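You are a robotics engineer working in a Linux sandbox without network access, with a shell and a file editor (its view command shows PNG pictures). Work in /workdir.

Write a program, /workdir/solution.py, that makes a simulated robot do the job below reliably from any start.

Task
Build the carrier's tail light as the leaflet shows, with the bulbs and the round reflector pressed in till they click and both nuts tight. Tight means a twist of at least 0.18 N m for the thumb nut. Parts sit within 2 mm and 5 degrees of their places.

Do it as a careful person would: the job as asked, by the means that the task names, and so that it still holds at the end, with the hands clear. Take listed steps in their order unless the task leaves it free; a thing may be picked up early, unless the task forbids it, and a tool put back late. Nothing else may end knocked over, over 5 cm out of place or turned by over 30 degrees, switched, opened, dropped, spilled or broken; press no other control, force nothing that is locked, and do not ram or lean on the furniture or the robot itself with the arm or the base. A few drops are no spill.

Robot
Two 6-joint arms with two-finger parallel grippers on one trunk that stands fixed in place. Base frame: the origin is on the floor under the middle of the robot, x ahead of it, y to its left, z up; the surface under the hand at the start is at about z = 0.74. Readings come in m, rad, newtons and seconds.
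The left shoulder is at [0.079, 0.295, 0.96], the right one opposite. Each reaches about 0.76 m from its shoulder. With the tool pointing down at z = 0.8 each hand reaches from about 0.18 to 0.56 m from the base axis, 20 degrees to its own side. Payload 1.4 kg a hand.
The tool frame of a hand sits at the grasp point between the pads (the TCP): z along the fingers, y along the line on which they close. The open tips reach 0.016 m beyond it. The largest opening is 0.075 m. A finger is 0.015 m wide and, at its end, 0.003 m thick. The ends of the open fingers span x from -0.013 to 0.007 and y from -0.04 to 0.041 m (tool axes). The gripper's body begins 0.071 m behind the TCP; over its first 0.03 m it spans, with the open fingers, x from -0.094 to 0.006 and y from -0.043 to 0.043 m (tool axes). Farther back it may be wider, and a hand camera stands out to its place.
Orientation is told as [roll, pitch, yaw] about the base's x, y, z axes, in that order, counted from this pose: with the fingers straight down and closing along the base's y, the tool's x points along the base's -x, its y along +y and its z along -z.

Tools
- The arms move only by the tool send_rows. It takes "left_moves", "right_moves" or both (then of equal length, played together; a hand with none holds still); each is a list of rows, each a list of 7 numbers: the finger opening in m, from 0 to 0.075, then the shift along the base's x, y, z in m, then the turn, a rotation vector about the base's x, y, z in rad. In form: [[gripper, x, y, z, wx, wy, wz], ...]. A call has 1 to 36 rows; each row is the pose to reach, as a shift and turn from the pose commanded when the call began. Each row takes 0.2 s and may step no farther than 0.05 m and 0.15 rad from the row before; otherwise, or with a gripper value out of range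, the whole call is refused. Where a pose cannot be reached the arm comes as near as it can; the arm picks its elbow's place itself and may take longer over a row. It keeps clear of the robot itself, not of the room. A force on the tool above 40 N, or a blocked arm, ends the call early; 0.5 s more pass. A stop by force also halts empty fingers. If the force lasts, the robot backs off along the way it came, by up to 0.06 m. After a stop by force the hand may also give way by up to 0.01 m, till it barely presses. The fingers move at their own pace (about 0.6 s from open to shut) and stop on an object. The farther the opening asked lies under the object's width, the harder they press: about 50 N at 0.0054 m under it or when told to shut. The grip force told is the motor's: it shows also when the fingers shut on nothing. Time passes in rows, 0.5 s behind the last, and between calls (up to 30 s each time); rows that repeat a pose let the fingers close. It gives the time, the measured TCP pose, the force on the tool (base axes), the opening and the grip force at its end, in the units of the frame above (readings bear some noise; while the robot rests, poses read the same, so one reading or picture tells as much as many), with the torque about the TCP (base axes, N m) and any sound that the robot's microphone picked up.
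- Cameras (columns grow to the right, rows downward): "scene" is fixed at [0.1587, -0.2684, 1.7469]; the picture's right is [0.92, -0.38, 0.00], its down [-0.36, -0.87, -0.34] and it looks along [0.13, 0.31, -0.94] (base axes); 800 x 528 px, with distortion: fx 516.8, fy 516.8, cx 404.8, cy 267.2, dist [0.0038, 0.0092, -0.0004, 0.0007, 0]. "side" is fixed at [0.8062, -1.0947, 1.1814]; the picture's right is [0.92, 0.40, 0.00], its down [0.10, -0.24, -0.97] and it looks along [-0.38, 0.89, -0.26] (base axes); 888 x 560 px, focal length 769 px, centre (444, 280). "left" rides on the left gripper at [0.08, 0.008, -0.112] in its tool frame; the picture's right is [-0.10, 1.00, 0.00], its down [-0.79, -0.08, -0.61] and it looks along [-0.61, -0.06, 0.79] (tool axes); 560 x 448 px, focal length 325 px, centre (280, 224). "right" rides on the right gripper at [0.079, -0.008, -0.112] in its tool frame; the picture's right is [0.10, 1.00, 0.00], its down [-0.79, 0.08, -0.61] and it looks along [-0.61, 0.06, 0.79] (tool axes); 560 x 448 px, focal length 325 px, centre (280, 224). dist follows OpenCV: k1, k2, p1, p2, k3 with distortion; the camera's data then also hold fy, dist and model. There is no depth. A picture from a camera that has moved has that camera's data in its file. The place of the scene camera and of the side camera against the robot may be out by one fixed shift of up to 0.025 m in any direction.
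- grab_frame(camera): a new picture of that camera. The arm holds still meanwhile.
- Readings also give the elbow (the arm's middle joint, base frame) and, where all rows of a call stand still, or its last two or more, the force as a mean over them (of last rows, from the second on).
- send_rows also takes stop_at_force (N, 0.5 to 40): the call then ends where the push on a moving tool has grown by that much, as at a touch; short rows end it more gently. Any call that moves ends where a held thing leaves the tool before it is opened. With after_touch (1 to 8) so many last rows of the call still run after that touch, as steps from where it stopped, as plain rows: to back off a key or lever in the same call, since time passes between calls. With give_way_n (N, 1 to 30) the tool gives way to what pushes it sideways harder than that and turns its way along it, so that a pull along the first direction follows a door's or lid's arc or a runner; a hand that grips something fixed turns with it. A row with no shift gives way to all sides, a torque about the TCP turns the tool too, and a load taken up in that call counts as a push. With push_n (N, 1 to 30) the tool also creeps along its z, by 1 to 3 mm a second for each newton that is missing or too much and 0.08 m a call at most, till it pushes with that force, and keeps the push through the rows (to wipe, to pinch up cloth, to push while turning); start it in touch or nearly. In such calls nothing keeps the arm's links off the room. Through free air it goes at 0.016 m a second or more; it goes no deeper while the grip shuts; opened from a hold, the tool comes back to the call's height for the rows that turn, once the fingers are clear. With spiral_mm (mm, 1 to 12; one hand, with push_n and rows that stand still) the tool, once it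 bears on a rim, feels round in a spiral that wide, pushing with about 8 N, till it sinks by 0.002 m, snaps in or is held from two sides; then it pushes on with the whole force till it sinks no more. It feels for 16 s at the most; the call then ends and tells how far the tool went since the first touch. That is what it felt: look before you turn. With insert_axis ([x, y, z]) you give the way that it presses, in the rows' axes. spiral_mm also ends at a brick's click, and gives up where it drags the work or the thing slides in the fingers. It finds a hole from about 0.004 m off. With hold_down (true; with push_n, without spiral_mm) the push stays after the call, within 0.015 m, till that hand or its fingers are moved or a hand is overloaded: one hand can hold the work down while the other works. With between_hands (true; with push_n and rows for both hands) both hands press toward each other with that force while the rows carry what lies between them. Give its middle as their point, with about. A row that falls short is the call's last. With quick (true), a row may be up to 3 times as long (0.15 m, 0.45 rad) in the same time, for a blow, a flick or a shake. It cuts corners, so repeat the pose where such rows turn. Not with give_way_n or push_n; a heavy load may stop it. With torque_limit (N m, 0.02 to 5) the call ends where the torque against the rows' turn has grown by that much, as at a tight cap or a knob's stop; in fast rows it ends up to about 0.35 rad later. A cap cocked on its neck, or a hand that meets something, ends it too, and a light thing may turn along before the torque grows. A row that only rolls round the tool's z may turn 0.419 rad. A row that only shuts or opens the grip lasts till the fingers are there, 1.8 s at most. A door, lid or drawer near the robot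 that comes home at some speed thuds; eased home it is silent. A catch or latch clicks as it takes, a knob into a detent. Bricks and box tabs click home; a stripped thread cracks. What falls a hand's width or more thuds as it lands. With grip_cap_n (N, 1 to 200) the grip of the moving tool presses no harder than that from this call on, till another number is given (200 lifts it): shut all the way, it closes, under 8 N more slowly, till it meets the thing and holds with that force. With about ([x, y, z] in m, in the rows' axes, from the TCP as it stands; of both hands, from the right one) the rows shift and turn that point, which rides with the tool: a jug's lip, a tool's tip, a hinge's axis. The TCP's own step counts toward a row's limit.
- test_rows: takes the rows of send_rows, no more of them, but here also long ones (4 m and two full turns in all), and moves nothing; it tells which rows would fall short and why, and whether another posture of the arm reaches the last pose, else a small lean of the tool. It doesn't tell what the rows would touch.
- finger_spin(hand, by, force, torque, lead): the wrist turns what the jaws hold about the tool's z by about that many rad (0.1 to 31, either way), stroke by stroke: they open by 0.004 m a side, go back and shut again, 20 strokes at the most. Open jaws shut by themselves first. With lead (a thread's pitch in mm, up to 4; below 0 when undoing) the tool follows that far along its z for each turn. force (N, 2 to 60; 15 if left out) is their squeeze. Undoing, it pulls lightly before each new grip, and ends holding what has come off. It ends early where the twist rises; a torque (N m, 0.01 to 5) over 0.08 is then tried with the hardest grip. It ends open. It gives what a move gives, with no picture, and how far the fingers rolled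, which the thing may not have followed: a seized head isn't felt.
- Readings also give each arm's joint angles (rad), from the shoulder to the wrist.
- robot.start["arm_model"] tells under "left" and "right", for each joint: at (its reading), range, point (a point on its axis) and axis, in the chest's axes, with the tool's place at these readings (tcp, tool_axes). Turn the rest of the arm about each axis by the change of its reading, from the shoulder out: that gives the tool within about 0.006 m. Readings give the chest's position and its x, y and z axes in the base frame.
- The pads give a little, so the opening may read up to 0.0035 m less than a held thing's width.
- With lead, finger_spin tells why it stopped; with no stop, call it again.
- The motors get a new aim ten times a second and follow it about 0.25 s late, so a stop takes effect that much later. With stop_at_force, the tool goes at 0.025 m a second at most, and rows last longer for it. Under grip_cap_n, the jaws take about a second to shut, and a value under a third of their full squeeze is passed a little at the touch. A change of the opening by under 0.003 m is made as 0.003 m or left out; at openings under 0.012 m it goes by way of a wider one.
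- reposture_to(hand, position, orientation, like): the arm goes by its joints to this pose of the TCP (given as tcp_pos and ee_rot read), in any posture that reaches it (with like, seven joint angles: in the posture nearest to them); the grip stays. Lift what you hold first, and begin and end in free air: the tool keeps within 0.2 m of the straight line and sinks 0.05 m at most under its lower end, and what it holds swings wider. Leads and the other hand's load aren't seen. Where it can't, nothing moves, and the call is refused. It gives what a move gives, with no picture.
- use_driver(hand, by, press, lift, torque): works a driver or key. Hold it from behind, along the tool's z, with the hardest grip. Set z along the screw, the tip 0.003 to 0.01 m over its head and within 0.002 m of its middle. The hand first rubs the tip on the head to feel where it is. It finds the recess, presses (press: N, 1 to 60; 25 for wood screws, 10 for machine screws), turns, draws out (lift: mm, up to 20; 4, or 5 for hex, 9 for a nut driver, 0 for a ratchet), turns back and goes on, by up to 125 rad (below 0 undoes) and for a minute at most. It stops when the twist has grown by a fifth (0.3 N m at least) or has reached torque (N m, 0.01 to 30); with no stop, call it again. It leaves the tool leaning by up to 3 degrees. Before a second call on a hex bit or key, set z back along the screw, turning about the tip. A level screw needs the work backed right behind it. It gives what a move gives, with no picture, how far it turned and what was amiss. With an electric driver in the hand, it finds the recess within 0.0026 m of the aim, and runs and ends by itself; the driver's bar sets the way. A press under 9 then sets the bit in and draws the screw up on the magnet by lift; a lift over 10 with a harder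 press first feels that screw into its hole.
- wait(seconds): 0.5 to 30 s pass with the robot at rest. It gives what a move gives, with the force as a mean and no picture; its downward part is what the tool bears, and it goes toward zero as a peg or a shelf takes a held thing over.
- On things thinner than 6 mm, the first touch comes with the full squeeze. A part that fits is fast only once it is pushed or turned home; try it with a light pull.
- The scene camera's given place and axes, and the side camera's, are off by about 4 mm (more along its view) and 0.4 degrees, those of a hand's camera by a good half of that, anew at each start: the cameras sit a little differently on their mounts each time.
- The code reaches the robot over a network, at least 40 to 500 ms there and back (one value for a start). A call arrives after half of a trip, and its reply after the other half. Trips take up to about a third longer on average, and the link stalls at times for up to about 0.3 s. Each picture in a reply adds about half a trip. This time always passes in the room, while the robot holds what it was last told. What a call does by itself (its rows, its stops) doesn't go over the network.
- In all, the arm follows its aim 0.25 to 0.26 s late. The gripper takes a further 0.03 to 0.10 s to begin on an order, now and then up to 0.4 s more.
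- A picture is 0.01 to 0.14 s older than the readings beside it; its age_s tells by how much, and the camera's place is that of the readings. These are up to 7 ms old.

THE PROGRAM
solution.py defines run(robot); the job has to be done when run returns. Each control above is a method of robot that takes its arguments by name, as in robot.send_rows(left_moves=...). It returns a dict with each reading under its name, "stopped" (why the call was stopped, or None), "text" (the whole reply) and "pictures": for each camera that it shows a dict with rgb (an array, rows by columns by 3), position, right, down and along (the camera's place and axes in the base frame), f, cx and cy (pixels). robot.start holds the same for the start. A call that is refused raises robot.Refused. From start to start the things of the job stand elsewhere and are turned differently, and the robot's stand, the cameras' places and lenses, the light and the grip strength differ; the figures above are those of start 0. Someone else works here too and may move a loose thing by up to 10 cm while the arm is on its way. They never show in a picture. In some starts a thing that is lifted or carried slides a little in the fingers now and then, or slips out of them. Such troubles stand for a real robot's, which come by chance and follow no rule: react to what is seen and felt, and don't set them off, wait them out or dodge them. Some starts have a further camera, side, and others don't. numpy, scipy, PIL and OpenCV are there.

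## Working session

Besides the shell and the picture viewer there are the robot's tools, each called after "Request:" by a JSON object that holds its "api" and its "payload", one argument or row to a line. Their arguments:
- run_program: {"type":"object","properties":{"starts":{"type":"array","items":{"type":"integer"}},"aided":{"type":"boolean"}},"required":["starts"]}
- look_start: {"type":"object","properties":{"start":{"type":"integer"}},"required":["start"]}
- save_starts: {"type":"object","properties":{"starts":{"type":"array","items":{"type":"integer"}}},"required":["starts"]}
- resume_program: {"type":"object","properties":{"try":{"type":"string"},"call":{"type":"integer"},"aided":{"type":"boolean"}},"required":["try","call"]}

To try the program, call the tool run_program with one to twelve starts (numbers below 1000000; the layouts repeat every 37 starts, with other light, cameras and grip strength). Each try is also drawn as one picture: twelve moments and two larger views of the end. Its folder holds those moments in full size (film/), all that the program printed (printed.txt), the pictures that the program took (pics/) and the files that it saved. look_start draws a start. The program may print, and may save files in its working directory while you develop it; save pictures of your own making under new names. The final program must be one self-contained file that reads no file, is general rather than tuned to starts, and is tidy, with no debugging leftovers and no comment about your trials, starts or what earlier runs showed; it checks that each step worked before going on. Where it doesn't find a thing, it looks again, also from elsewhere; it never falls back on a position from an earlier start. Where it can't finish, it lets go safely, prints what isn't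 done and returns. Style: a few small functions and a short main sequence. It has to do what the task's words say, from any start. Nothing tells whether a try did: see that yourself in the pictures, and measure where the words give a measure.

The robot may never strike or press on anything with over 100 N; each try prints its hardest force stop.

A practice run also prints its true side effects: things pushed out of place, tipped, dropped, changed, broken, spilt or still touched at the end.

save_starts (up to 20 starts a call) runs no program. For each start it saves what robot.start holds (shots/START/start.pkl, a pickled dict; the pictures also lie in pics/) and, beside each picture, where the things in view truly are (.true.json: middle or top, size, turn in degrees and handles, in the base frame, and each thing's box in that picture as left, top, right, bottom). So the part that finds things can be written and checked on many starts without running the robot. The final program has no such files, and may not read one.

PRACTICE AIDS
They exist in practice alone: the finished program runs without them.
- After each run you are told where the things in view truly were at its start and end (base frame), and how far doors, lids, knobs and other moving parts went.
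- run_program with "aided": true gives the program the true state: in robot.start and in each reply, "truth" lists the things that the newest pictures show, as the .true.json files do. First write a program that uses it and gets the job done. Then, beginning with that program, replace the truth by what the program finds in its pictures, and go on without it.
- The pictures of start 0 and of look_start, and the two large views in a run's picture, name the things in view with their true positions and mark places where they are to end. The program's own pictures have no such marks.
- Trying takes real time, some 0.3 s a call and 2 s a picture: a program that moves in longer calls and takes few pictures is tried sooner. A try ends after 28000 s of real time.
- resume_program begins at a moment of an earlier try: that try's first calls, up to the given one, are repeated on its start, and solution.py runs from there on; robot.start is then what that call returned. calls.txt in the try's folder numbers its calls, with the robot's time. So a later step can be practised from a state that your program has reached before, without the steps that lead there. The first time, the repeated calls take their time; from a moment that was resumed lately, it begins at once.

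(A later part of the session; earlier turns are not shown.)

```bash
cd /workdir && cat src/e_arm.py src/f_bench.py
```

```text
from d_finding import *


# ------------------------------------------------------------------ one arm, calibrated as it goes

WIDE = 0.075
# How the true joint angles differ from their readings: joint, cause, expected size and its spread (mrad).
JOINT_ERRORS = [(1, 'zero', 3, 4), (2, 'zero', 1.5, 3), (3, 'zero', 0, 45), (4, 'zero', 0, 35), (5, 'zero', 0, 45),
                (1, 'load', 1.0, 0.3), (2, 'load', 1.4, 0.4), (3, 'load', 5.7, 1.5), (4, 'load', 0.6, 0.4),
                (3, 'slack', 2.3, 0.8), (4, 'slack', 2.8, 0.8), (3, 'angle', -0.8, 1), (4, 'angle', -2.3, 1),
                (0, 'way', -1.9, 0.5), (4, 'way', -1, 0.4), *((joint, 'here', 0, 1.2) for joint in range(6))]
FIRST_DOUBT = np.diag(np.r_[18, 18, 6, 6, 8, 15, 2.5, 2.5, 3, 3, 3, 3, [error[3] for error in JOINT_ERRORS]] * MM) ** 2
JOINT_NOISE = np.array([0.9, 0.6, 0.6, 0.7, 0.7, 0.7]) * MM
FRICTION = np.array([3.0, 6.0, 6.0, 3.5, 2.5, 3.0]) * MM
STRETCH = np.array([0, 0.5, 1, 0.5, 0, 0])  # changes the reach alone
GIVE = np.array([12.5, 13.5, 14, 105, 101, 100]) * MM  # rad for each N m on a joint


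class Trouble(Exception):
    """A step did not go as meant."""


class Arm:
    """Knows where its tool truly is. Its unknowns (the place of its shoulder, its camera's mount,
    the errors of its joints) are learnt from each picture of the board by a Kalman filter."""

    def __init__(self, robot, name):
        self.robot, self.name, self.side = robot, name, SIDES[name]
        self.base = np.eye(4)
        self.reply, self.opening = robot.start, WIDE
        self.mount = inverse(self.reading()) @ camera_pose(robot.start['pictures'][name])
        self.errors = np.r_[0, 0, 0, 0, -20, 0, np.zeros(6), [error[2] for error in JOINT_ERRORS]] * MM
        self.doubt = FIRST_DOUBT
        self.q = self.aim = joints(self.reading(), self.side)
        self.way, self.sounds = np.zeros(6), []

    def read(self, what):
        return np.array(self.reply[f'{self.name}_{what}'])

    def reading(self):
        roll, pitch, yaw = self.read('ee_rot')
        return shift(self.read('tcp_pos')) @ turn(Z, yaw) @ turn(Y, pitch) @ turn(X, roll) @ DOWN

    def _causes(self, q):
        """How much each of the joint errors turns each joint."""
        poses = links(q, self.side)
        places, axes = poses[:6, :3, 3], np.einsum('kij,kj->ki', poses[:6, :3, :3], JOINT_AXES)
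        masses = [(1, 1.0, places[1:3].mean(0)), (2, 0.8, places[2:4].mean(0)), (3, 0.4, places[4]),
                  (5, 0.8, carry(poses[6], np.array([-0.044, 0, -0.11]))[0])]
        load = sum(dot(np.cross(at - places, -9.8 * kg * Z), axes) * (np.arange(6) <= link) for link, kg, at in masses)
        causes = dict(zero=np.ones(6), here=np.ones(6), load=load, slack=np.tanh(10 * load), angle=q, way=self.way)
        return np.array([np.eye(6)[joint] * causes[cause][joint] for joint, cause, _, _ in JOINT_ERRORS]).T

    def _stand(self):
        shoulder = shift(SHOULDER * [1, self.side, 1])
        return nudge(self.base @ shoulder, self.errors[:6]) @ inverse(shoulder)

    def _fold(self, q):
        """A nearly straight arm falls short of its readings, the more the larger its wrist's errors are:
        it reaches as far as with an elbow bend of hypot(bend, fold / bend)."""
        wrist, swing, roll = self.errors[14:17]
        return abs(1.8 * wrist * np.cos(q[..., 0]) + (1.1 * swing - 0.4 * roll) * np.sin(q[..., 0]))

    def _links(self, q=None):
        q = self.q if q is None else q
        bend = np.maximum(q[..., 2], 0.1)
        short = np.multiply.outer(np.hypot(bend, self._fold(q) / bend) - bend, STRETCH)
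        return self._stand() @ links(q + short + self._causes(q.reshape(-1, 6)[-1]) @ self.errors[12:], self.side)

    def tool(self, q=None):
        """Where the tool truly is, now or at these joint readings."""
        return self._links(q)[6]

    def camera(self):
        """The camera's pose in the tool's frame."""
        return nudge(self.mount, self.errors[6:12])

    def solve(self, tools):
        """The joint readings at which the tool has these poses; for many at once, to a degree or so."""
        true = joints(inverse(self._stand()) @ tools, self.side)
        q = true - self._causes(self.q) @ self.errors[12:]
        if q.ndim == 1:
            q = true - self._causes(q) @ self.errors[12:]
        square, fold = q[..., 2] ** 2 / 2, self._fold(q)
        bend = np.sqrt(np.maximum(square + np.sqrt(np.maximum(square ** 2 - fold ** 2, 0)), fold))
        return q + np.multiply.outer(bend - q[..., 2], STRETCH)

    def freedom(self, q):
        """For rows of joint readings, how far (rad) they keep from the joints' ends, from full stretch and,
        by a like measure, from the robot's body."""
        bend = q[:, 2] - self._fold(q) / np.maximum(q[:, 2], 0.01)
        freedom = np.minimum(np.minimum(q - JOINT_MIN, JOINT_MAX - q).min(1), 0.15 * (bend - 0.14))
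        freedom[freedom > 0] = np.minimum(freedom[freedom > 0], 8 * (body_gap(q[freedom > 0], self.side) - 5 * MM))
        return freedom

    def look(self, solids, held=None):
        """A picture with its camera's true pose; view.located tells whether the board confirmed it."""
        poses = self._links()
        tool, prior = poses[6], poses[6] @ self.camera()
        view = View(self.robot.grab_frame(camera=self.name)['pictures'][self.name], prior)
        width = self.read('grip_width')
        for points in (finger_points(width, 1), finger_points(width, -1), BODY_POINTS + 10 * MM * Z):
            view.blot(view.open, carry(tool, points), 5)
        past_hand = view.open.copy()
        if held:
            view.blot(view.open, held.at(tool @ held.pose).lines(view.eye)[0], 5)

        def spins(axes, about):
            return np.c_[np.cross(axes, view.eye - about), axes].T

        by_joint = spins(np.einsum('kij,kj->ki', poses[:6, :3, :3], JOINT_AXES), poses[:6, :3, 3])
        by_mount = np.kron(np.eye(2), tool[:3, :3])
        effect = np.c_[np.eye(6)[:, :3], spins(np.eye(3), poses[0, :3, 3]), by_mount, by_joint @ self._causes(self.q)]
        noise = (by_joint * JOINT_NOISE ** 2) @ by_joint.T + doubt_of(0.3, 0.05)
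        for known in (self.doubt, self.doubt + 0.15 * FIRST_DOUBT):
            doubt = effect @ known @ effect.T + noise
            spread = locate_camera(view, doubt, solids)
            view.located = spread is not None
            if view.located:
                gain = known @ effect.T @ inverse(doubt)
                self.errors = self.errors + gain @ between(prior, view.pose)
                self.doubt = known - gain @ (doubt - spread) @ gain.T
                break
        view.open, view.tool = past_hand, view.pose @ inverse(self.camera())
        return view

    def note(self, reply):
        """Takes in the readings after a call."""
        self.reply, before = reply, self.q
        self.sounds += [line for line in reply['text'].splitlines() if 'heard' in line]
        self.q = joints(self.reading(), self.side)
        self.way = np.clip(self.way + (self.q - before) / (3 * MM), -1, 1)
        kept = np.r_[np.ones(len(self.errors) - 6), np.full(6, np.exp(-abs(self.q - before).max() / 0.3))]
        self.errors, self.doubt = kept * self.errors, np.outer(kept, kept) * self.doubt + (1 - kept ** 2) * FIRST_DOUBT
        stretch = np.diff(ramp(np.array([before[2], self.q[2]]), 0.95, 0.3))
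        outward = 1.5 * MM * stretch * np.array([np.cos(self.q[0]), np.sin(self.q[0])])
        self.doubt[:2, :2] += np.outer(outward, outward)  # the readings of a stretched arm are less true
        return reply

    def send(self, path, **options):
        """Aims the joints at each row of path in turn."""
        aims = [self.aim]
        for q in path:
            step = between(*links(np.array([aims[-1], q]), self.side)[6])
            aims += [*np.linspace(aims[-1], q, int(max(norm(step[:3]) / 0.047, norm(step[3:]) / 0.14)) + 2)[1:]]
        for first in range(0, len(aims) - 1, 36):
            now, *poses = links(np.array(aims[first:first + 37]), self.side)[6]
            rows = [[self.opening, *map(float, between(now, pose))] for pose in poses]
            reply = self.note(self.robot.send_rows(**{f'{self.name}_moves': rows}, **options))
            self.aim = aims[first + len(rows)]
            if reply['stopped'] or 'out of reach' in reply['text']:
                self.aim = self.q
                raise Trouble(reply['stopped'] or 'a pose was out of reach')

    def follow(self, stops, pace=1.0, lead=0.0):
        """Takes the joints through the stops, aiming a little ahead of them against friction."""
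        stops = np.array([self.q, *stops])
        dense = np.vstack([np.linspace(a, b, 12, endpoint=False) for a, b in zip(stops, stops[1:])] + [stops[-1]])
        tools = links(dense, self.side)[6]
        steps = np.array([between(a, b) for a, b in zip(tools, tools[1:])])
        sizes = [norm(steps[:, :3]) / 0.04, norm(steps[:, 3:]) / 0.125, abs(np.diff(dense, axis=0)).max(1) / 0.14]
        rows = np.r_[0, np.cumsum(np.max(sizes, 0) / pace + 1e-9)]
        marks = np.linspace(0, rows[-1], int(rows[-1]) + 2)
        path = np.array([np.interp(marks, rows, joint) for joint in dense.T]).T
        ways = np.clip(self.way + np.diff(path, axis=0) * len(path) / (3 * MM), -1, 1)
        self.send(path[1:] + FRICTION * ways + lead)

    def fly(self, stops):
        """Follows the stops through free air and comes to rest, where the joints lie close to their aim."""
        self.follow(stops)
        for _ in range(4):
            before = self.q
            if abs(self.aim - before).max() > 0.025:
                self.note(self.robot.wait(seconds=0.5))
            if abs(self.q - before).max() < 0.004:
                break
        self.aim = self.q + np.clip(self.aim - self.q, -1.5 * FRICTION, 1.5 * FRICTION)

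    def slide(self, step, pace=0.12):
        """Shifts the tool slowly in a straight line."""
        lead = np.clip(self.aim - self.q - FRICTION * self.way, -1.5 * FRICTION, 1.5 * FRICTION)
        self.follow([self.solve(shift(step * part) @ self.tool()) for part in (0.5, 1)], pace, lead)

    def _levers(self, points):
        """How points of the hand shift as each joint turns."""
        poses = self._links()
        axes = np.einsum('kij,kj->ki', poses[:6, :3, :3], JOINT_AXES)
        return np.cross(axes[:, None], carry(poses[6], points) - poses[:6, None, :3, 3])

    def height(self, points, targets):
        return (carry(self.tool(), points) - targets)[:, 2].mean()

    def centre(self, points, targets):
        """Brings points of the hand right over their targets, by the wrist alone, which has the least friction."""
        for _ in range(6):
            miss = (targets - carry(self.tool(), points))[:, :2]
            if norm(miss).max() < 0.5 * MM + 0.03 * max(self.height(points, targets) - 6 * MM, 0):
                break
            step = np.r_[0, 0, 0, np.linalg.lstsq(self._levers(points)[3:, :, :2].reshape(3, -1).T, miss.ravel())[0]]
            slack = np.sign(step) * np.maximum(FRICTION - np.sign(step) * (self.aim - self.q), 0)
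            self.send([self.aim + (abs(step) > MM) * (0.7 * slack + np.clip(0.9 * step, -0.04, 0.04))])

    def approach(self, points, targets):
        """Lowers points of the hand to their targets in short steps, centring them after each.
        Gives the height at which they stay over the targets."""
        stalls = 0
        for steps_left in range(10, -1, -1):
            self.centre(points, targets)
            height = self.height(points, targets)
            if -3 * MM < height < 1.5 * MM or stalls > 1 or not steps_left:
                return height
            self.slide(-(height - 0.5 * MM) / np.ceil(abs(height) / (12 * MM)) * Z)
            stalls += self.height(points, targets) > height - MM

    def press(self, tool, point, force):
        """Lets a point of the hand push down with this force, without drifting from that pose."""
        aim = self.solve(tool) - GIVE * self._levers(point)[:, 0, 2] * force
        self.send([*np.linspace(self.aim, aim, int(abs(aim - self.aim).max() / 0.025) + 2)[1:], aim])

    def relax(self):
        """Stops pushing on what the hand touches."""
        self.send([self.q + np.clip(self.aim - self.q, -FRICTION / 2, FRICTION / 2)])

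    def grip(self, opening, **options):
        self.opening = float(np.clip(opening, 0, WIDE))
        self.send([self.aim] * 2, **options)
        return float(self.read('grip_width'))
from e_arm import *


# ------------------------------------------------------------------ the bench: what stands where, and moving about it

SURE = {'lens': 0.45, 'reflector': 0.45, 'nut': 0.27, 'bulb': 0.36, 'cup': 0.25, 'bezel': 0.33}


class Bench:
    def __init__(self, robot):
        self.robot = robot
        self.arms = [Arm(robot, name) for name in SIDES]
        self.arm = self.held = self.grasp = None
        self.parts, self.room, self.snags = [], list(FURNITURE), []

    def start(self):
        """Clears the fixed camera's view and finds the board and the leaflet in it."""
        for arm in self.arms:
            arm.fly([self.home(arm)])
        scene = self.robot.grab_frame(camera='scene')['pictures']['scene']
        base = find_board(scene)
        for arm in self.arms:
            arm.base = base
        view = View(scene, base @ camera_pose(scene))
        locate_camera(view, doubt_of(5, 0.5), FIXTURE_SOLIDS)
        leaflet = find_flat('leaflet', [view], np.arange(0.12, 0.34, 0.004), np.arange(-0.16, 0.16, 0.004), 0.746,
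                            np.arange(-24, 25, 1.5))
        self.room += [leaflet.solid(), [*base[:2, 3], *TRUNK_CORNER[:2], np.arctan2(*base[1::-1, 0]), 0, TRUNK_CORNER[2], 0]]
        self.parts = [Part('bezel', shift(BEZEL_REST))]

    def home(self, arm):
        return joints(shift([0.26, 0.47 * arm.side, 0.99]) @ turn(Z, 0.5 * arm.side) @ DOWN, arm.side)

    def solids(self, without=None):
        return np.array([*FIXTURE_SOLIDS, *(part.solid() for part in self.parts if part is not without)])

    def clearance(self, tools, balls, without=None):
        """For each tool pose, the least distance (up to 25 mm) from the balls that ride with it to anything else."""
        if len(tools) > 1000:
            return np.concatenate([self.clearance(half, balls, without) for half in np.array_split(tools, 2)])
        points = carry(tools, balls[:, :3])
        gaps = np.full(points.shape[:-1], 0.025, np.float32)
        x, y, z = np.moveaxis(points, -1, 0).astype(np.float32, order='C')
        radii = np.broadcast_to(balls[:, 3].astype(np.float32), x.shape)
        for solid in np.array([*self.room, *self.solids(without)], np.float32):
            reach, top = norm(solid[2:4]) + solid[5] + 0.025, solid[6] + solid[2] * solid[7] + 0.025
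            near = (z - radii < top) & (np.maximum(abs(x - solid[0]), abs(y - solid[1])) - radii < reach)
            gaps[near] = np.minimum(gaps[near], distance(points[near], solid[None])[:, 0] - radii[near])
        return gaps.min(-1)

    def holding(self):
        """The held part where it now is."""
        return self.held.at(self.arm.tool() @ self.held.pose)

    def balls(self, arm):
        return np.vstack([hand_balls(max(arm.opening, arm.read('grip_width')))] + [part.balls() for part in [self.held] if part])

    def use(self, arm):
        """Makes this the arm at work, once the other is out of its way."""
        if self.arm not in (arm, None):
            self.travel(self.arm.tool(self.home(self.arm)))
        self.arm = arm

    def travel(self, goal):
        """Takes the tool to goal through free air, over whatever is in the way."""
        arm, balls = self.arm, self.balls(self.arm)
        here, options = arm.tool(), []
        need = min(22 * MM, self.clearance(np.array([here, goal]), balls).min() - MM)

        def detour(tool, height, out):
            outward = unit((tool[:3, 3] - carry(arm.base, SHOULDER * [1, arm.side, 1])[0]) * [1, 1, 0])
            rise = max(height - tool[2, 3], 0)
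            tools = shift(rise * Z + np.outer(out - rise * np.array([0, 0.3, -0.3, 0.6, -0.6, 1, 1.5]), outward)) @ tool
            usable = (arm.freedom(arm.solve(tools)) > 0) & (self.clearance(tools, balls) >= need)
            return [tools[usable.argmax()]] if (rise or out) and usable.any() else []

        for out, height in itertools.product((0, 0.05, 0.1), (0, 0.84, 0.87, 0.91, 0.96, 1.02)):
            stops = [arm.solve(tool) for tool in (*detour(here, height, out), *detour(goal, height, out), goal)]
            path = np.vstack([np.linspace(a, b, 20) for a, b in zip([arm.q, *stops], stops)])
            gaps = body_gap(path, arm.side)
            spare = min(self.clearance(arm.tool(path), balls).min() - need, 0.3 * (gaps.min() - min(*gaps[[0, -1]], 9 * MM) + MM))
            options.append((spare, stops))
            if spare >= 0:
                break
        arm.fly(max(options, key=lambda option: option[0])[1])

    def look(self):
        """A view from the hand at work; a second one, after a pause, if the board's edges don't fit the first."""
        solids = self.solids()
        solids[len(FIXTURE_SOLIDS):, 5:7] += [[0 if part.seated else 4 * MM] for part in self.parts]
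        view = self.arm.look(solids, self.held)
        if not view.located and len(view.found) > 60:
            self.arm.note(self.robot.wait(seconds=1))
            view = self.arm.look(solids, self.held)
        return view

    def look_at(self, point, away, arms=None, unlike=None):
        """A view of the point from about that far, as steep as an arm can get it, or from another side
        than the view unlike."""
        leans = itertools.product(np.arange(-180, 180, 15), (-30, -15, 0, 15, 30, 45), (-20, 0, 20))
        attitudes = np.array([turn(Z, a * DEG) @ turn(Y, -b * DEG) @ turn(X, c * DEG) @ DOWN for a, b, c in leans])
        options = []
        for arm, extra in itertools.product(arms or self.arms, (0, 0.04)):
            aim = carry(arm.camera(), (away + extra) * Z - 0.75 * (away + extra - 0.2) * Y)[0]
            tools = shift(point) @ attitudes @ shift(-aim)
            q, sight = arm.solve(tools), unit((tools @ arm.camera())[:, :3, 3] - point)
            cost = angle(sight, Z) + 0.2 * abs(q - arm.q).max(1) + 0.1 * abs(q[:, 5]) + 0.25 * (arm is not self.arm)
            cost += 0.5 * ramp(q[:, 2], 0.9, 0.4)
            if unlike:
                cost += 3 * np.maximum(0.55 - angle(sight, unit(unlike.eye - point)), 0)
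            usable = np.flatnonzero(arm.freedom(q) > 0.045)
            usable = usable[self.clearance(tools[usable], hand_balls(WIDE)) > 20 * MM]
            options += [(cost[k] + 8 * extra, arm, tools[k]) for k in usable]
        if not options:
            return None
        _, arm, tool = min(options, key=lambda option: option[0])
        self.use(arm)
        self.travel(tool)
        if arm.opening < WIDE:
            arm.grip(WIDE)
        return self.look()

    def survey(self, aside=0.0):
        """Views of the whole bench, each place in two or more."""
        views = []
        for arm in self.arms:
            places = [(-0.06, 0.1), (-0.18, 0.1), (-0.18, 0.31), (-0.06, 0.33), (0.06, 0.31), (0.18, 0.29),
                      (0.18, 0.1), (0.06, 0.1), (-0.06, 0.1)]
            views += [self.look_at(np.array([x + aside, (y - aside) * arm.side, BOARD]), 0.33, [arm]) for x, y in places][1:]
        return [view for view in views if view and view.located]

    def places(self):
        """Where on the board and the table round it a loose part may lie."""
        places = grid(np.arange(-0.25, 0.32, 0.003), np.arange(-0.44, 0.44, 0.003), 0)
        places[:, 2] = ground(places)
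        for solid in np.array([*self.room, *self.solids()])[:, None]:
            places = places[distance(places + 0.012 * Z, solid)[:, 0] > MM]
        return places

    def examine(self, part):
        """Whether two close views show the part about there. If so, its pose is put right."""
        views = []
        for point in part.marks + part.middle - part.pose[:3, 3]:
            first = self.look_at(point, 0.2)
            views += filter(None, [first, first and self.look_at(point, 0.2, [self.arm], first)])
        score, seen = identify(part, views, self.solids(part))
        if score > SURE[part.kind]:
            part.pose = seen.pose
        return score > SURE[part.kind]

    def missing(self, kind, colour):
        return max(KIT[kind, colour][0] - sum((part.kind, part.colour) == (kind, colour) for part in self.parts), 0)

    def take_stock(self, views, places):
        """Adds to the known parts those missing ones that the views show, after a closer look where in doubt."""
        for sort in filter(lambda sort: self.missing(*sort), KIT):
            for score, part in search(*sort, places, views, self.parts, 3 * self.missing(*sort) + 4):
                if self.missing(*sort) and (score > SURE[part.kind] + 0.1 or self.examine(part)) and apart(part, self.parts):
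                    self.parts.append(part)

    def find_missing(self, near=None):
        """Looks for the parts whose places aren't known: round a place, if one is given, and then all over."""
        if near is not None:
            views = [self.look_at(np.r_[near[:2], BOARD] + 0.06 * aside, 0.3) for aside in (X, Y, -X, -Y)]
            places = self.places()
            self.take_stock(list(filter(None, views)), places[norm((places - near)[:, :2]) < 0.15])
        for aside in (0, 0.035):
            if any(self.missing(*sort) for sort in KIT):
                self.take_stock(self.survey(aside), self.places())
```

```bash
cd /workdir && cat src/g_planning.py src/i_job.py
```

```text
from f_bench import *


# ------------------------------------------------------------------ choosing how to hold a part, and with which arm

# Where the fingers take each kind: the height along its axis and its width there.
WAISTS = {'cup': (18.5, 36.6), 'bulb': (27.5, 18.6), 'lens': (38, 45.4), 'nut': (14.5, 24.4), 'reflector': (13.5, 40),
          'bezel': (5, 58)}
# The tilts (degrees) at which a part falls back upright when let go, and those at which it stays lying.
SET_DOWN = {'cup': ((0, 7.5, 15), (72,)), 'bulb': ((0, 5, 10), (90,)), 'lens': ((0, 7.5, 15), (93,)),
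            'nut': ((0, 7.5, 15), (90,)), 'reflector': ((0,), (25,)), 'bezel': ((0,), ())}
# How far over its seat a part is clear of all that it goes over or into, where it meets the close fit,
# and where it rests until it is pressed or screwed home (mm).
ENTRIES = {'cup': (12, 11.4, 0), 'bulb': (22, 11.4, 1), 'lens': (29, 6, 0), 'bezel': (46, 45, 0), 'nut': (12, 12, 6),
           'reflector': (12, 8, 1)}
HOVER, GAP = 30 * MM, 2.5 * MM


@dataclass
class Holds:
    """The ways to hold one kind of part: its pose in the hand, the width between the fingers, the hand's
    lean against its axis, and a cost for being less firm."""
    poses: np.ndarray
    widths: np.ndarray
    leans: np.ndarray
    costs: np.ndarray


@lru_cache
def holds(kind):
    waist, width = np.array(WAISTS[kind]) * MM
    grips = [(shift(-waist * Z), width, np.arange(-180, 180, 5) * DEG, 0)]
    if kind == 'bezel':
        grips = [(turn(Z, np.pi / 2) @ shift([0, along, -waist]), width, np.arange(-30, 31, 5) * DEG, 15 * abs(along))
                 for along in np.arange(-3, 4) * 0.028]
        grips += [(shift([0, web, -waist]), 11 * MM, np.arange(-45, 46, 5) * DEG, 1 + 15 * abs(web))
                  for web in (SOCKETS[1:] + SOCKETS[:-1]) / 2]
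    if kind == 'bulb':
        length = SHAPES[kind].height
        grips += [(turn(X, np.pi / 2) @ shift(-length / 2 * Z), length, np.arange(-180, 180, 10) * DEG, 1)]
    rows = [(shift([-MM, 0, depth]) @ DOWN @ turn(Y, lean) @ grip, width, lean, cost + 60 * (depth - 7 * MM))
            for grip, width, leans, cost in grips for lean in leans for depth in np.array([12.5, 10, 7.5]) * MM]
    return Holds(*map(np.array, zip(*rows)))


def stances(poses, hold, spins):
    """The poses of the tool at so many spins round the part, with the part so in the hand."""
    return poses[..., None, :, :] @ turn(Z, np.arange(spins) * 2 * np.pi / spins) @ inverse(hold)[..., None, :, :]


def room_at(bench, tools, width, part):
    """The room that the hand has at these poses, when it is just open."""
    balls = hand_balls(width + 2 * GAP)
    balls[:, 3] += 0.03 * norm(balls[:, :3] - 16 * MM * Z)
    return bench.clearance(tools, balls, part)


def hover_height(kind, over_seat):
    return (ENTRIES[kind][0] * over_seat + 14) * MM


def efforts(bench, part, tools, widths, rise=HOVER):
    """How awkward each of the tool poses is for each arm; infinite where it can't be had."""
    costs, downward = np.full((2, *tools.shape[:-2]), np.inf), tools[..., 2, 2] < -0.45
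    for side, arm in enumerate(bench.arms):
        q, above = arm.solve(tools[downward]), arm.solve(shift(rise * Z) @ tools[downward])
        slack, bend = np.minimum(arm.freedom(q), arm.freedom(above)), np.minimum(q[:, 2], above[:, 2])
        cost = 0.3 * ramp(slack, 0.15, 0.02) + 3 * ramp(slack, 0.07, 0) + 1.5 * ramp(bend, 0.9, 0.2) ** 2
        costs[side, downward] = np.where(slack > 0, cost + 0.05 * abs(q[:, 5]) + 0.2 * q[:, 4] ** 2, np.inf)
    for width in set(widths):
        usable = np.isfinite(costs).any(0) & (widths == width)[:, None]
        room = room_at(bench, tools[usable], width, part)
        costs[:, usable] += np.where(room > -2 * MM, ramp(room, 8 * MM, 0) ** 2 + 8 * ramp(room, 1.5 * MM, -2 * MM) ** 2, np.inf)
    for snag in bench.snags:
        costs += 3 * (norm(tools[..., :3, 3] - snag[:3, 3]) < 0.05) * ramp(dot(tools[..., :3, 0], snag[:3, 0]), 0.8, 0.95)
    return costs


def spins_of(part):
    return 2 if part.kind == 'bezel' else 36


def free_spots(bench, part, count=5):
    """Roomy, level places on the board, well apart."""
    long, spots = part.kind == 'bezel', []
    places = grid(np.arange(-0.16, 0.115, 0.01), np.arange(-0.3, 0.301, 0.01), BOARD)
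    places = places[abs(places[:, 1]) < BOARD_Y - 0.19 * long]
    spine = places[:, None] + np.outer(np.linspace(-0.16, 0.16, 9) if long else 0, Y) + 0.5 * MM * Z
    room = distance(spine, np.array([*bench.room[1:], *bench.solids(part)[1:]])).min((1, 2))
    need = Bezel.width / 2 if long else max(part.shape.radius, 0.018)
    merit = np.where(room > need + 6 * MM, np.minimum(room, 0.06) - 0.03 * norm(places[:, :2]), 0)
    while len(spots) < count and merit.max() > 0:
        spots.append(places[merit.argmax()])
        merit[norm(places - spots[-1]) < 0.09] = 0
    return spots


def lay_downs(part, spot):
    """The poses in which the part may be let go at the spot, by tilt and heading."""
    headings = [0] if part.kind == 'bezel' else np.arange(0, 360, 20) * DEG
    return np.array([[resting(part.kind, spot, tilt * DEG, heading).pose for heading in headings]
                     for tilt in sum(SET_DOWN[part.kind], ())])


def stopovers(bench, part):
    """Where the part may be set down to be taken anew. For each way of lying there: the poses that lead
    to it, the cost of putting it in each with each arm and hold, and that of taking it again."""
    ways, righting = holds(part.kind), SET_DOWN[part.kind][0]
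    for spot in free_spots(bench, part):
        poses = lay_downs(part, spot)
        costs = efforts(bench, part, stances(poses[:, :, None], ways.poses, 2), ways.widths).min(-1)
        upright = costs[:, :len(righting)] + np.array(righting)[:, None, None] / 12
        yield np.concatenate(poses[:len(righting)]), np.concatenate(upright.swapaxes(0, 1), 1), costs[:, 0].min(1)
        for k, heading in itertools.product(range(len(righting), len(poses)), range(poses.shape[1])):
            yield poses[k, [heading]], costs[:, k, [heading]], costs[:, k, heading]


@dataclass
class Plan:
    cost: float
    arm: Arm
    hold: np.ndarray
    width: float
    tool: np.ndarray
    goal: Part


def picking(bench, part):
    """For each arm and hold, the cost of taking the part and the best pose of the tool for it."""
    ways = holds(part.kind)
    tools = stances(part.pose, ways.poses, spins_of(part))
    costs = efforts(bench, part, tools, ways.widths)
    return costs.min(-1) + ways.costs, tools[np.arange(len(tools)), costs.argmin(-1)]


def seating(bench, part, seat):
    """For each arm and hold, the cost of putting the part into the seat."""
    ways = holds(part.kind)
    tools = stances(seat.pose, ways.poses, spins_of(part))
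    costs = efforts(bench, part, tools, ways.widths, hover_height(part.kind, True)).min(-1)
    square = ways.leans ** 2 * {'nut': 20, 'bulb': 6}.get(part.kind, 3)
    return costs + square + 2 * seat.mishaps + np.where(ways.widths == ways.widths[0], 0, np.inf)


def plan(bench, part, seats):
    """How to take the part to one of the seats or, if that is awkward, to a place from where it goes
    better. With no seats: how to take it out of the way."""
    ways, (taking, tools) = holds(part.kind), picking(bench, part)
    onward, goals = np.full(taking.shape, np.inf), np.full(taking.shape, part)
    for seat in seats:
        costs = seating(bench, part, seat)
        goals[costs < onward], onward = seat, np.minimum(costs, onward)
    stops = list(stopovers(bench, part)) if (taking + onward).min() > 2.5 else []
    for poses, putting, retaking in stops * 3:
        by_stop = putting.min(1) + 1.5 + (retaking + ways.costs + (onward if seats else 0)).min()
        for side, k in np.argwhere(by_stop < onward):
            onward[side, k], goals[side, k] = by_stop[side, k], part.at(poses[putting[side, :, k].argmin()])
    side, k = np.unravel_index((taking + onward).argmin(), onward.shape)
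    return Plan((taking + onward)[side, k], bench.arms[side], ways.poses[k], ways.widths[k], tools[side, k], goals[side, k])
from h_skills import *


# ------------------------------------------------------------------ the job

def leaflet_seats():
    """The seats that are to be filled, in the leaflet's order."""
    steps = [('cup', ['chrome'] * 5), ('bulb', ['white'] * 5), ('lens', ['orange', 'red', 'red', 'white', 'red']),
             ('bezel', ['']), ('nut', ['brass'] * 2), ('reflector', ['red'])]
    return [Part(kind, shift(place), colour, seated=True) for kind, colours in steps
            for place, colour in zip(SEATS[kind], colours)]


def seats_for(part, seats):
    return [seat for seat in seats if (seat.kind, seat.colour) == (part.kind, part.colour)]


def sits_in(part, seat):
    """Whether the part is in the seat, though it may not be pressed or screwed home yet."""
    misses = part.marks[:, None] - seat.marks + part.shape.height * (part.axis - Z)
    aside, above = np.array({'cup': (1.7, 3.5), 'bezel': (8, 5)}.get(part.kind, (3, 3.5))) * MM
    return (norm(misses[..., :2]).min(1).max() < aside and angle(part.axis, Z) < 8 * DEG
            and misses[..., 2].max() < ENTRIES[part.kind][2] * MM + above)


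def next_part(bench, seats):
    """The part to go on with: one that has just reached a seat, or else the easiest to take."""
    def loose():
        return [part for part in bench.parts if not part.seated and seats_for(part, seats)]

    def effort(part):
        taking = -10 if part.near_seat else min(picking(bench, part)[0].min(), 10)
        return taking + 3 * (1 - part.axis[2]) + 4 * part.mishaps

    if not loose():
        bench.find_missing()
    if not loose():
        bench.parts += [replace(seat, seated=False) for seat in seats]  # it may have dropped into its place
    return min(loose(), key=effort)


def move_on(bench, part, seats):
    """Brings the part to a seat or nearer to one; where others hem it in, one of those is moved first."""
    way = plan(bench, part, seats_for(part, seats))
    others = [other for other in bench.parts if other is not part and not other.seated and other.kind != 'bezel']
    for other in sorted(others, key=lambda other: norm(other.middle - part.middle))[:3]:
        if way.cost > 14 and norm(other.middle - part.middle) < 0.12 and bench.examine(other):
            way, part = min((way, part), (plan(bench, other, []), other), key=lambda option: option[0].cost)
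    if np.isinf(way.cost):
        raise Trouble(f'the {part.kind} is out of reach')
    take(bench, part, way)
    (insert if way.goal.seated else set_down)(bench, way.goal)


def advance(bench, part, seats):
    """Looks how the part lies and does what it needs next. Gives its seat if it is now fast in one."""
    if not bench.examine(part):
        bench.parts.remove(part)
        return bench.find_missing(part.middle)
    seat = next((seat for seat in seats_for(part, seats) if sits_in(part, seat)), None)
    if not seat:
        return move_on(bench, part, seats)
    if part.kind == 'nut':
        screw_down(bench, part, seat)
    elif part.kind in ('bulb', 'reflector') and not clicked(bench):
        press_home(bench, part)
    part.pose, part.seated = seat.pose, True
    return seat


def free_hand(bench):
    """After a mishap: puts down what the hand still holds, or looks for what it has lost, and lifts it clear."""
    arm, lost = bench.arm, None
    width = arm.grip(0) if bench.held else arm.read('grip_width')
    among_things = bench.clearance(arm.tool()[None], hand_balls(width))[0] < 12 * MM
    if bench.held and width < (bench.grasp.width - 6 * MM if among_things else 4 * MM):
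        lost, bench.held = bench.holding(), None
    if not bench.held and not arm.opening and width > 4 * MM:
        arm.grip(width + 2 * GAP)
    if among_things and arm.freedom(arm.solve(shift([HOVER * Z]) @ arm.tool()))[0] > 0:
        arm.slide(HOVER * Z, 0.3)
    if bench.held:
        in_hand(bench, 2, 3)
        put_aside(bench)
    if lost:
        bench.find_missing(lost.middle)


def recheck(bench, kind, todo):
    """Puts the seats of this kind back on the list."""
    for part in bench.parts:
        if part.seated and part.kind == kind:
            todo.insert(0, replace(part))
            part.seated = False


def build(bench, todo):
    """Fills the seats step by step and strikes them off the list, for as long as that gets on."""
    upset, rounds, fewest = False, 0, len(todo)
    while todo and rounds < 25:
        part, seats = None, [seat for seat in todo if seat.kind == todo[0].kind]
        try:
            if upset:
                free_hand(bench)
            part, upset = next_part(bench, seats), False
            if seat := advance(bench, part, seats):
                todo.remove(seat)
                bench.snags = []
        except Exception as trouble:
            print(f'trying again: {trouble}')
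            upset, bench.snags = True, [*bench.snags, bench.arm.tool()][-4:] if part and part.mishaps else []
            for item in filter(None, (part, bench.held)):
                item.mishaps += 1
            if bench.held and bench.held.kind == 'bezel':
                recheck(bench, 'lens', todo)
        rounds, fewest = (0, len(todo)) if len(todo) < fewest else (rounds + 1, fewest)


def withdraw(bench):
    """Leaves nothing in the hands, and the hands clear of the work."""
    try:
        free_hand(bench)
    except Exception:
        if bench.held:
            touch_down(bench, bench.holding().marks * [1, 1, 0] + BOARD * Z)
            let_go(bench)
    bench.use(None)


def run(robot):
    bench, todo = Bench(robot), leaflet_seats()
    try:
        bench.start()
        bench.find_missing()
        build(bench, todo)
        withdraw(bench)
    except Exception as trouble:
        print(f'stopping: {trouble}')
    print('not done: ' + ', '.join(seat.kind for seat in todo) if todo else 'the tail light is built')
```

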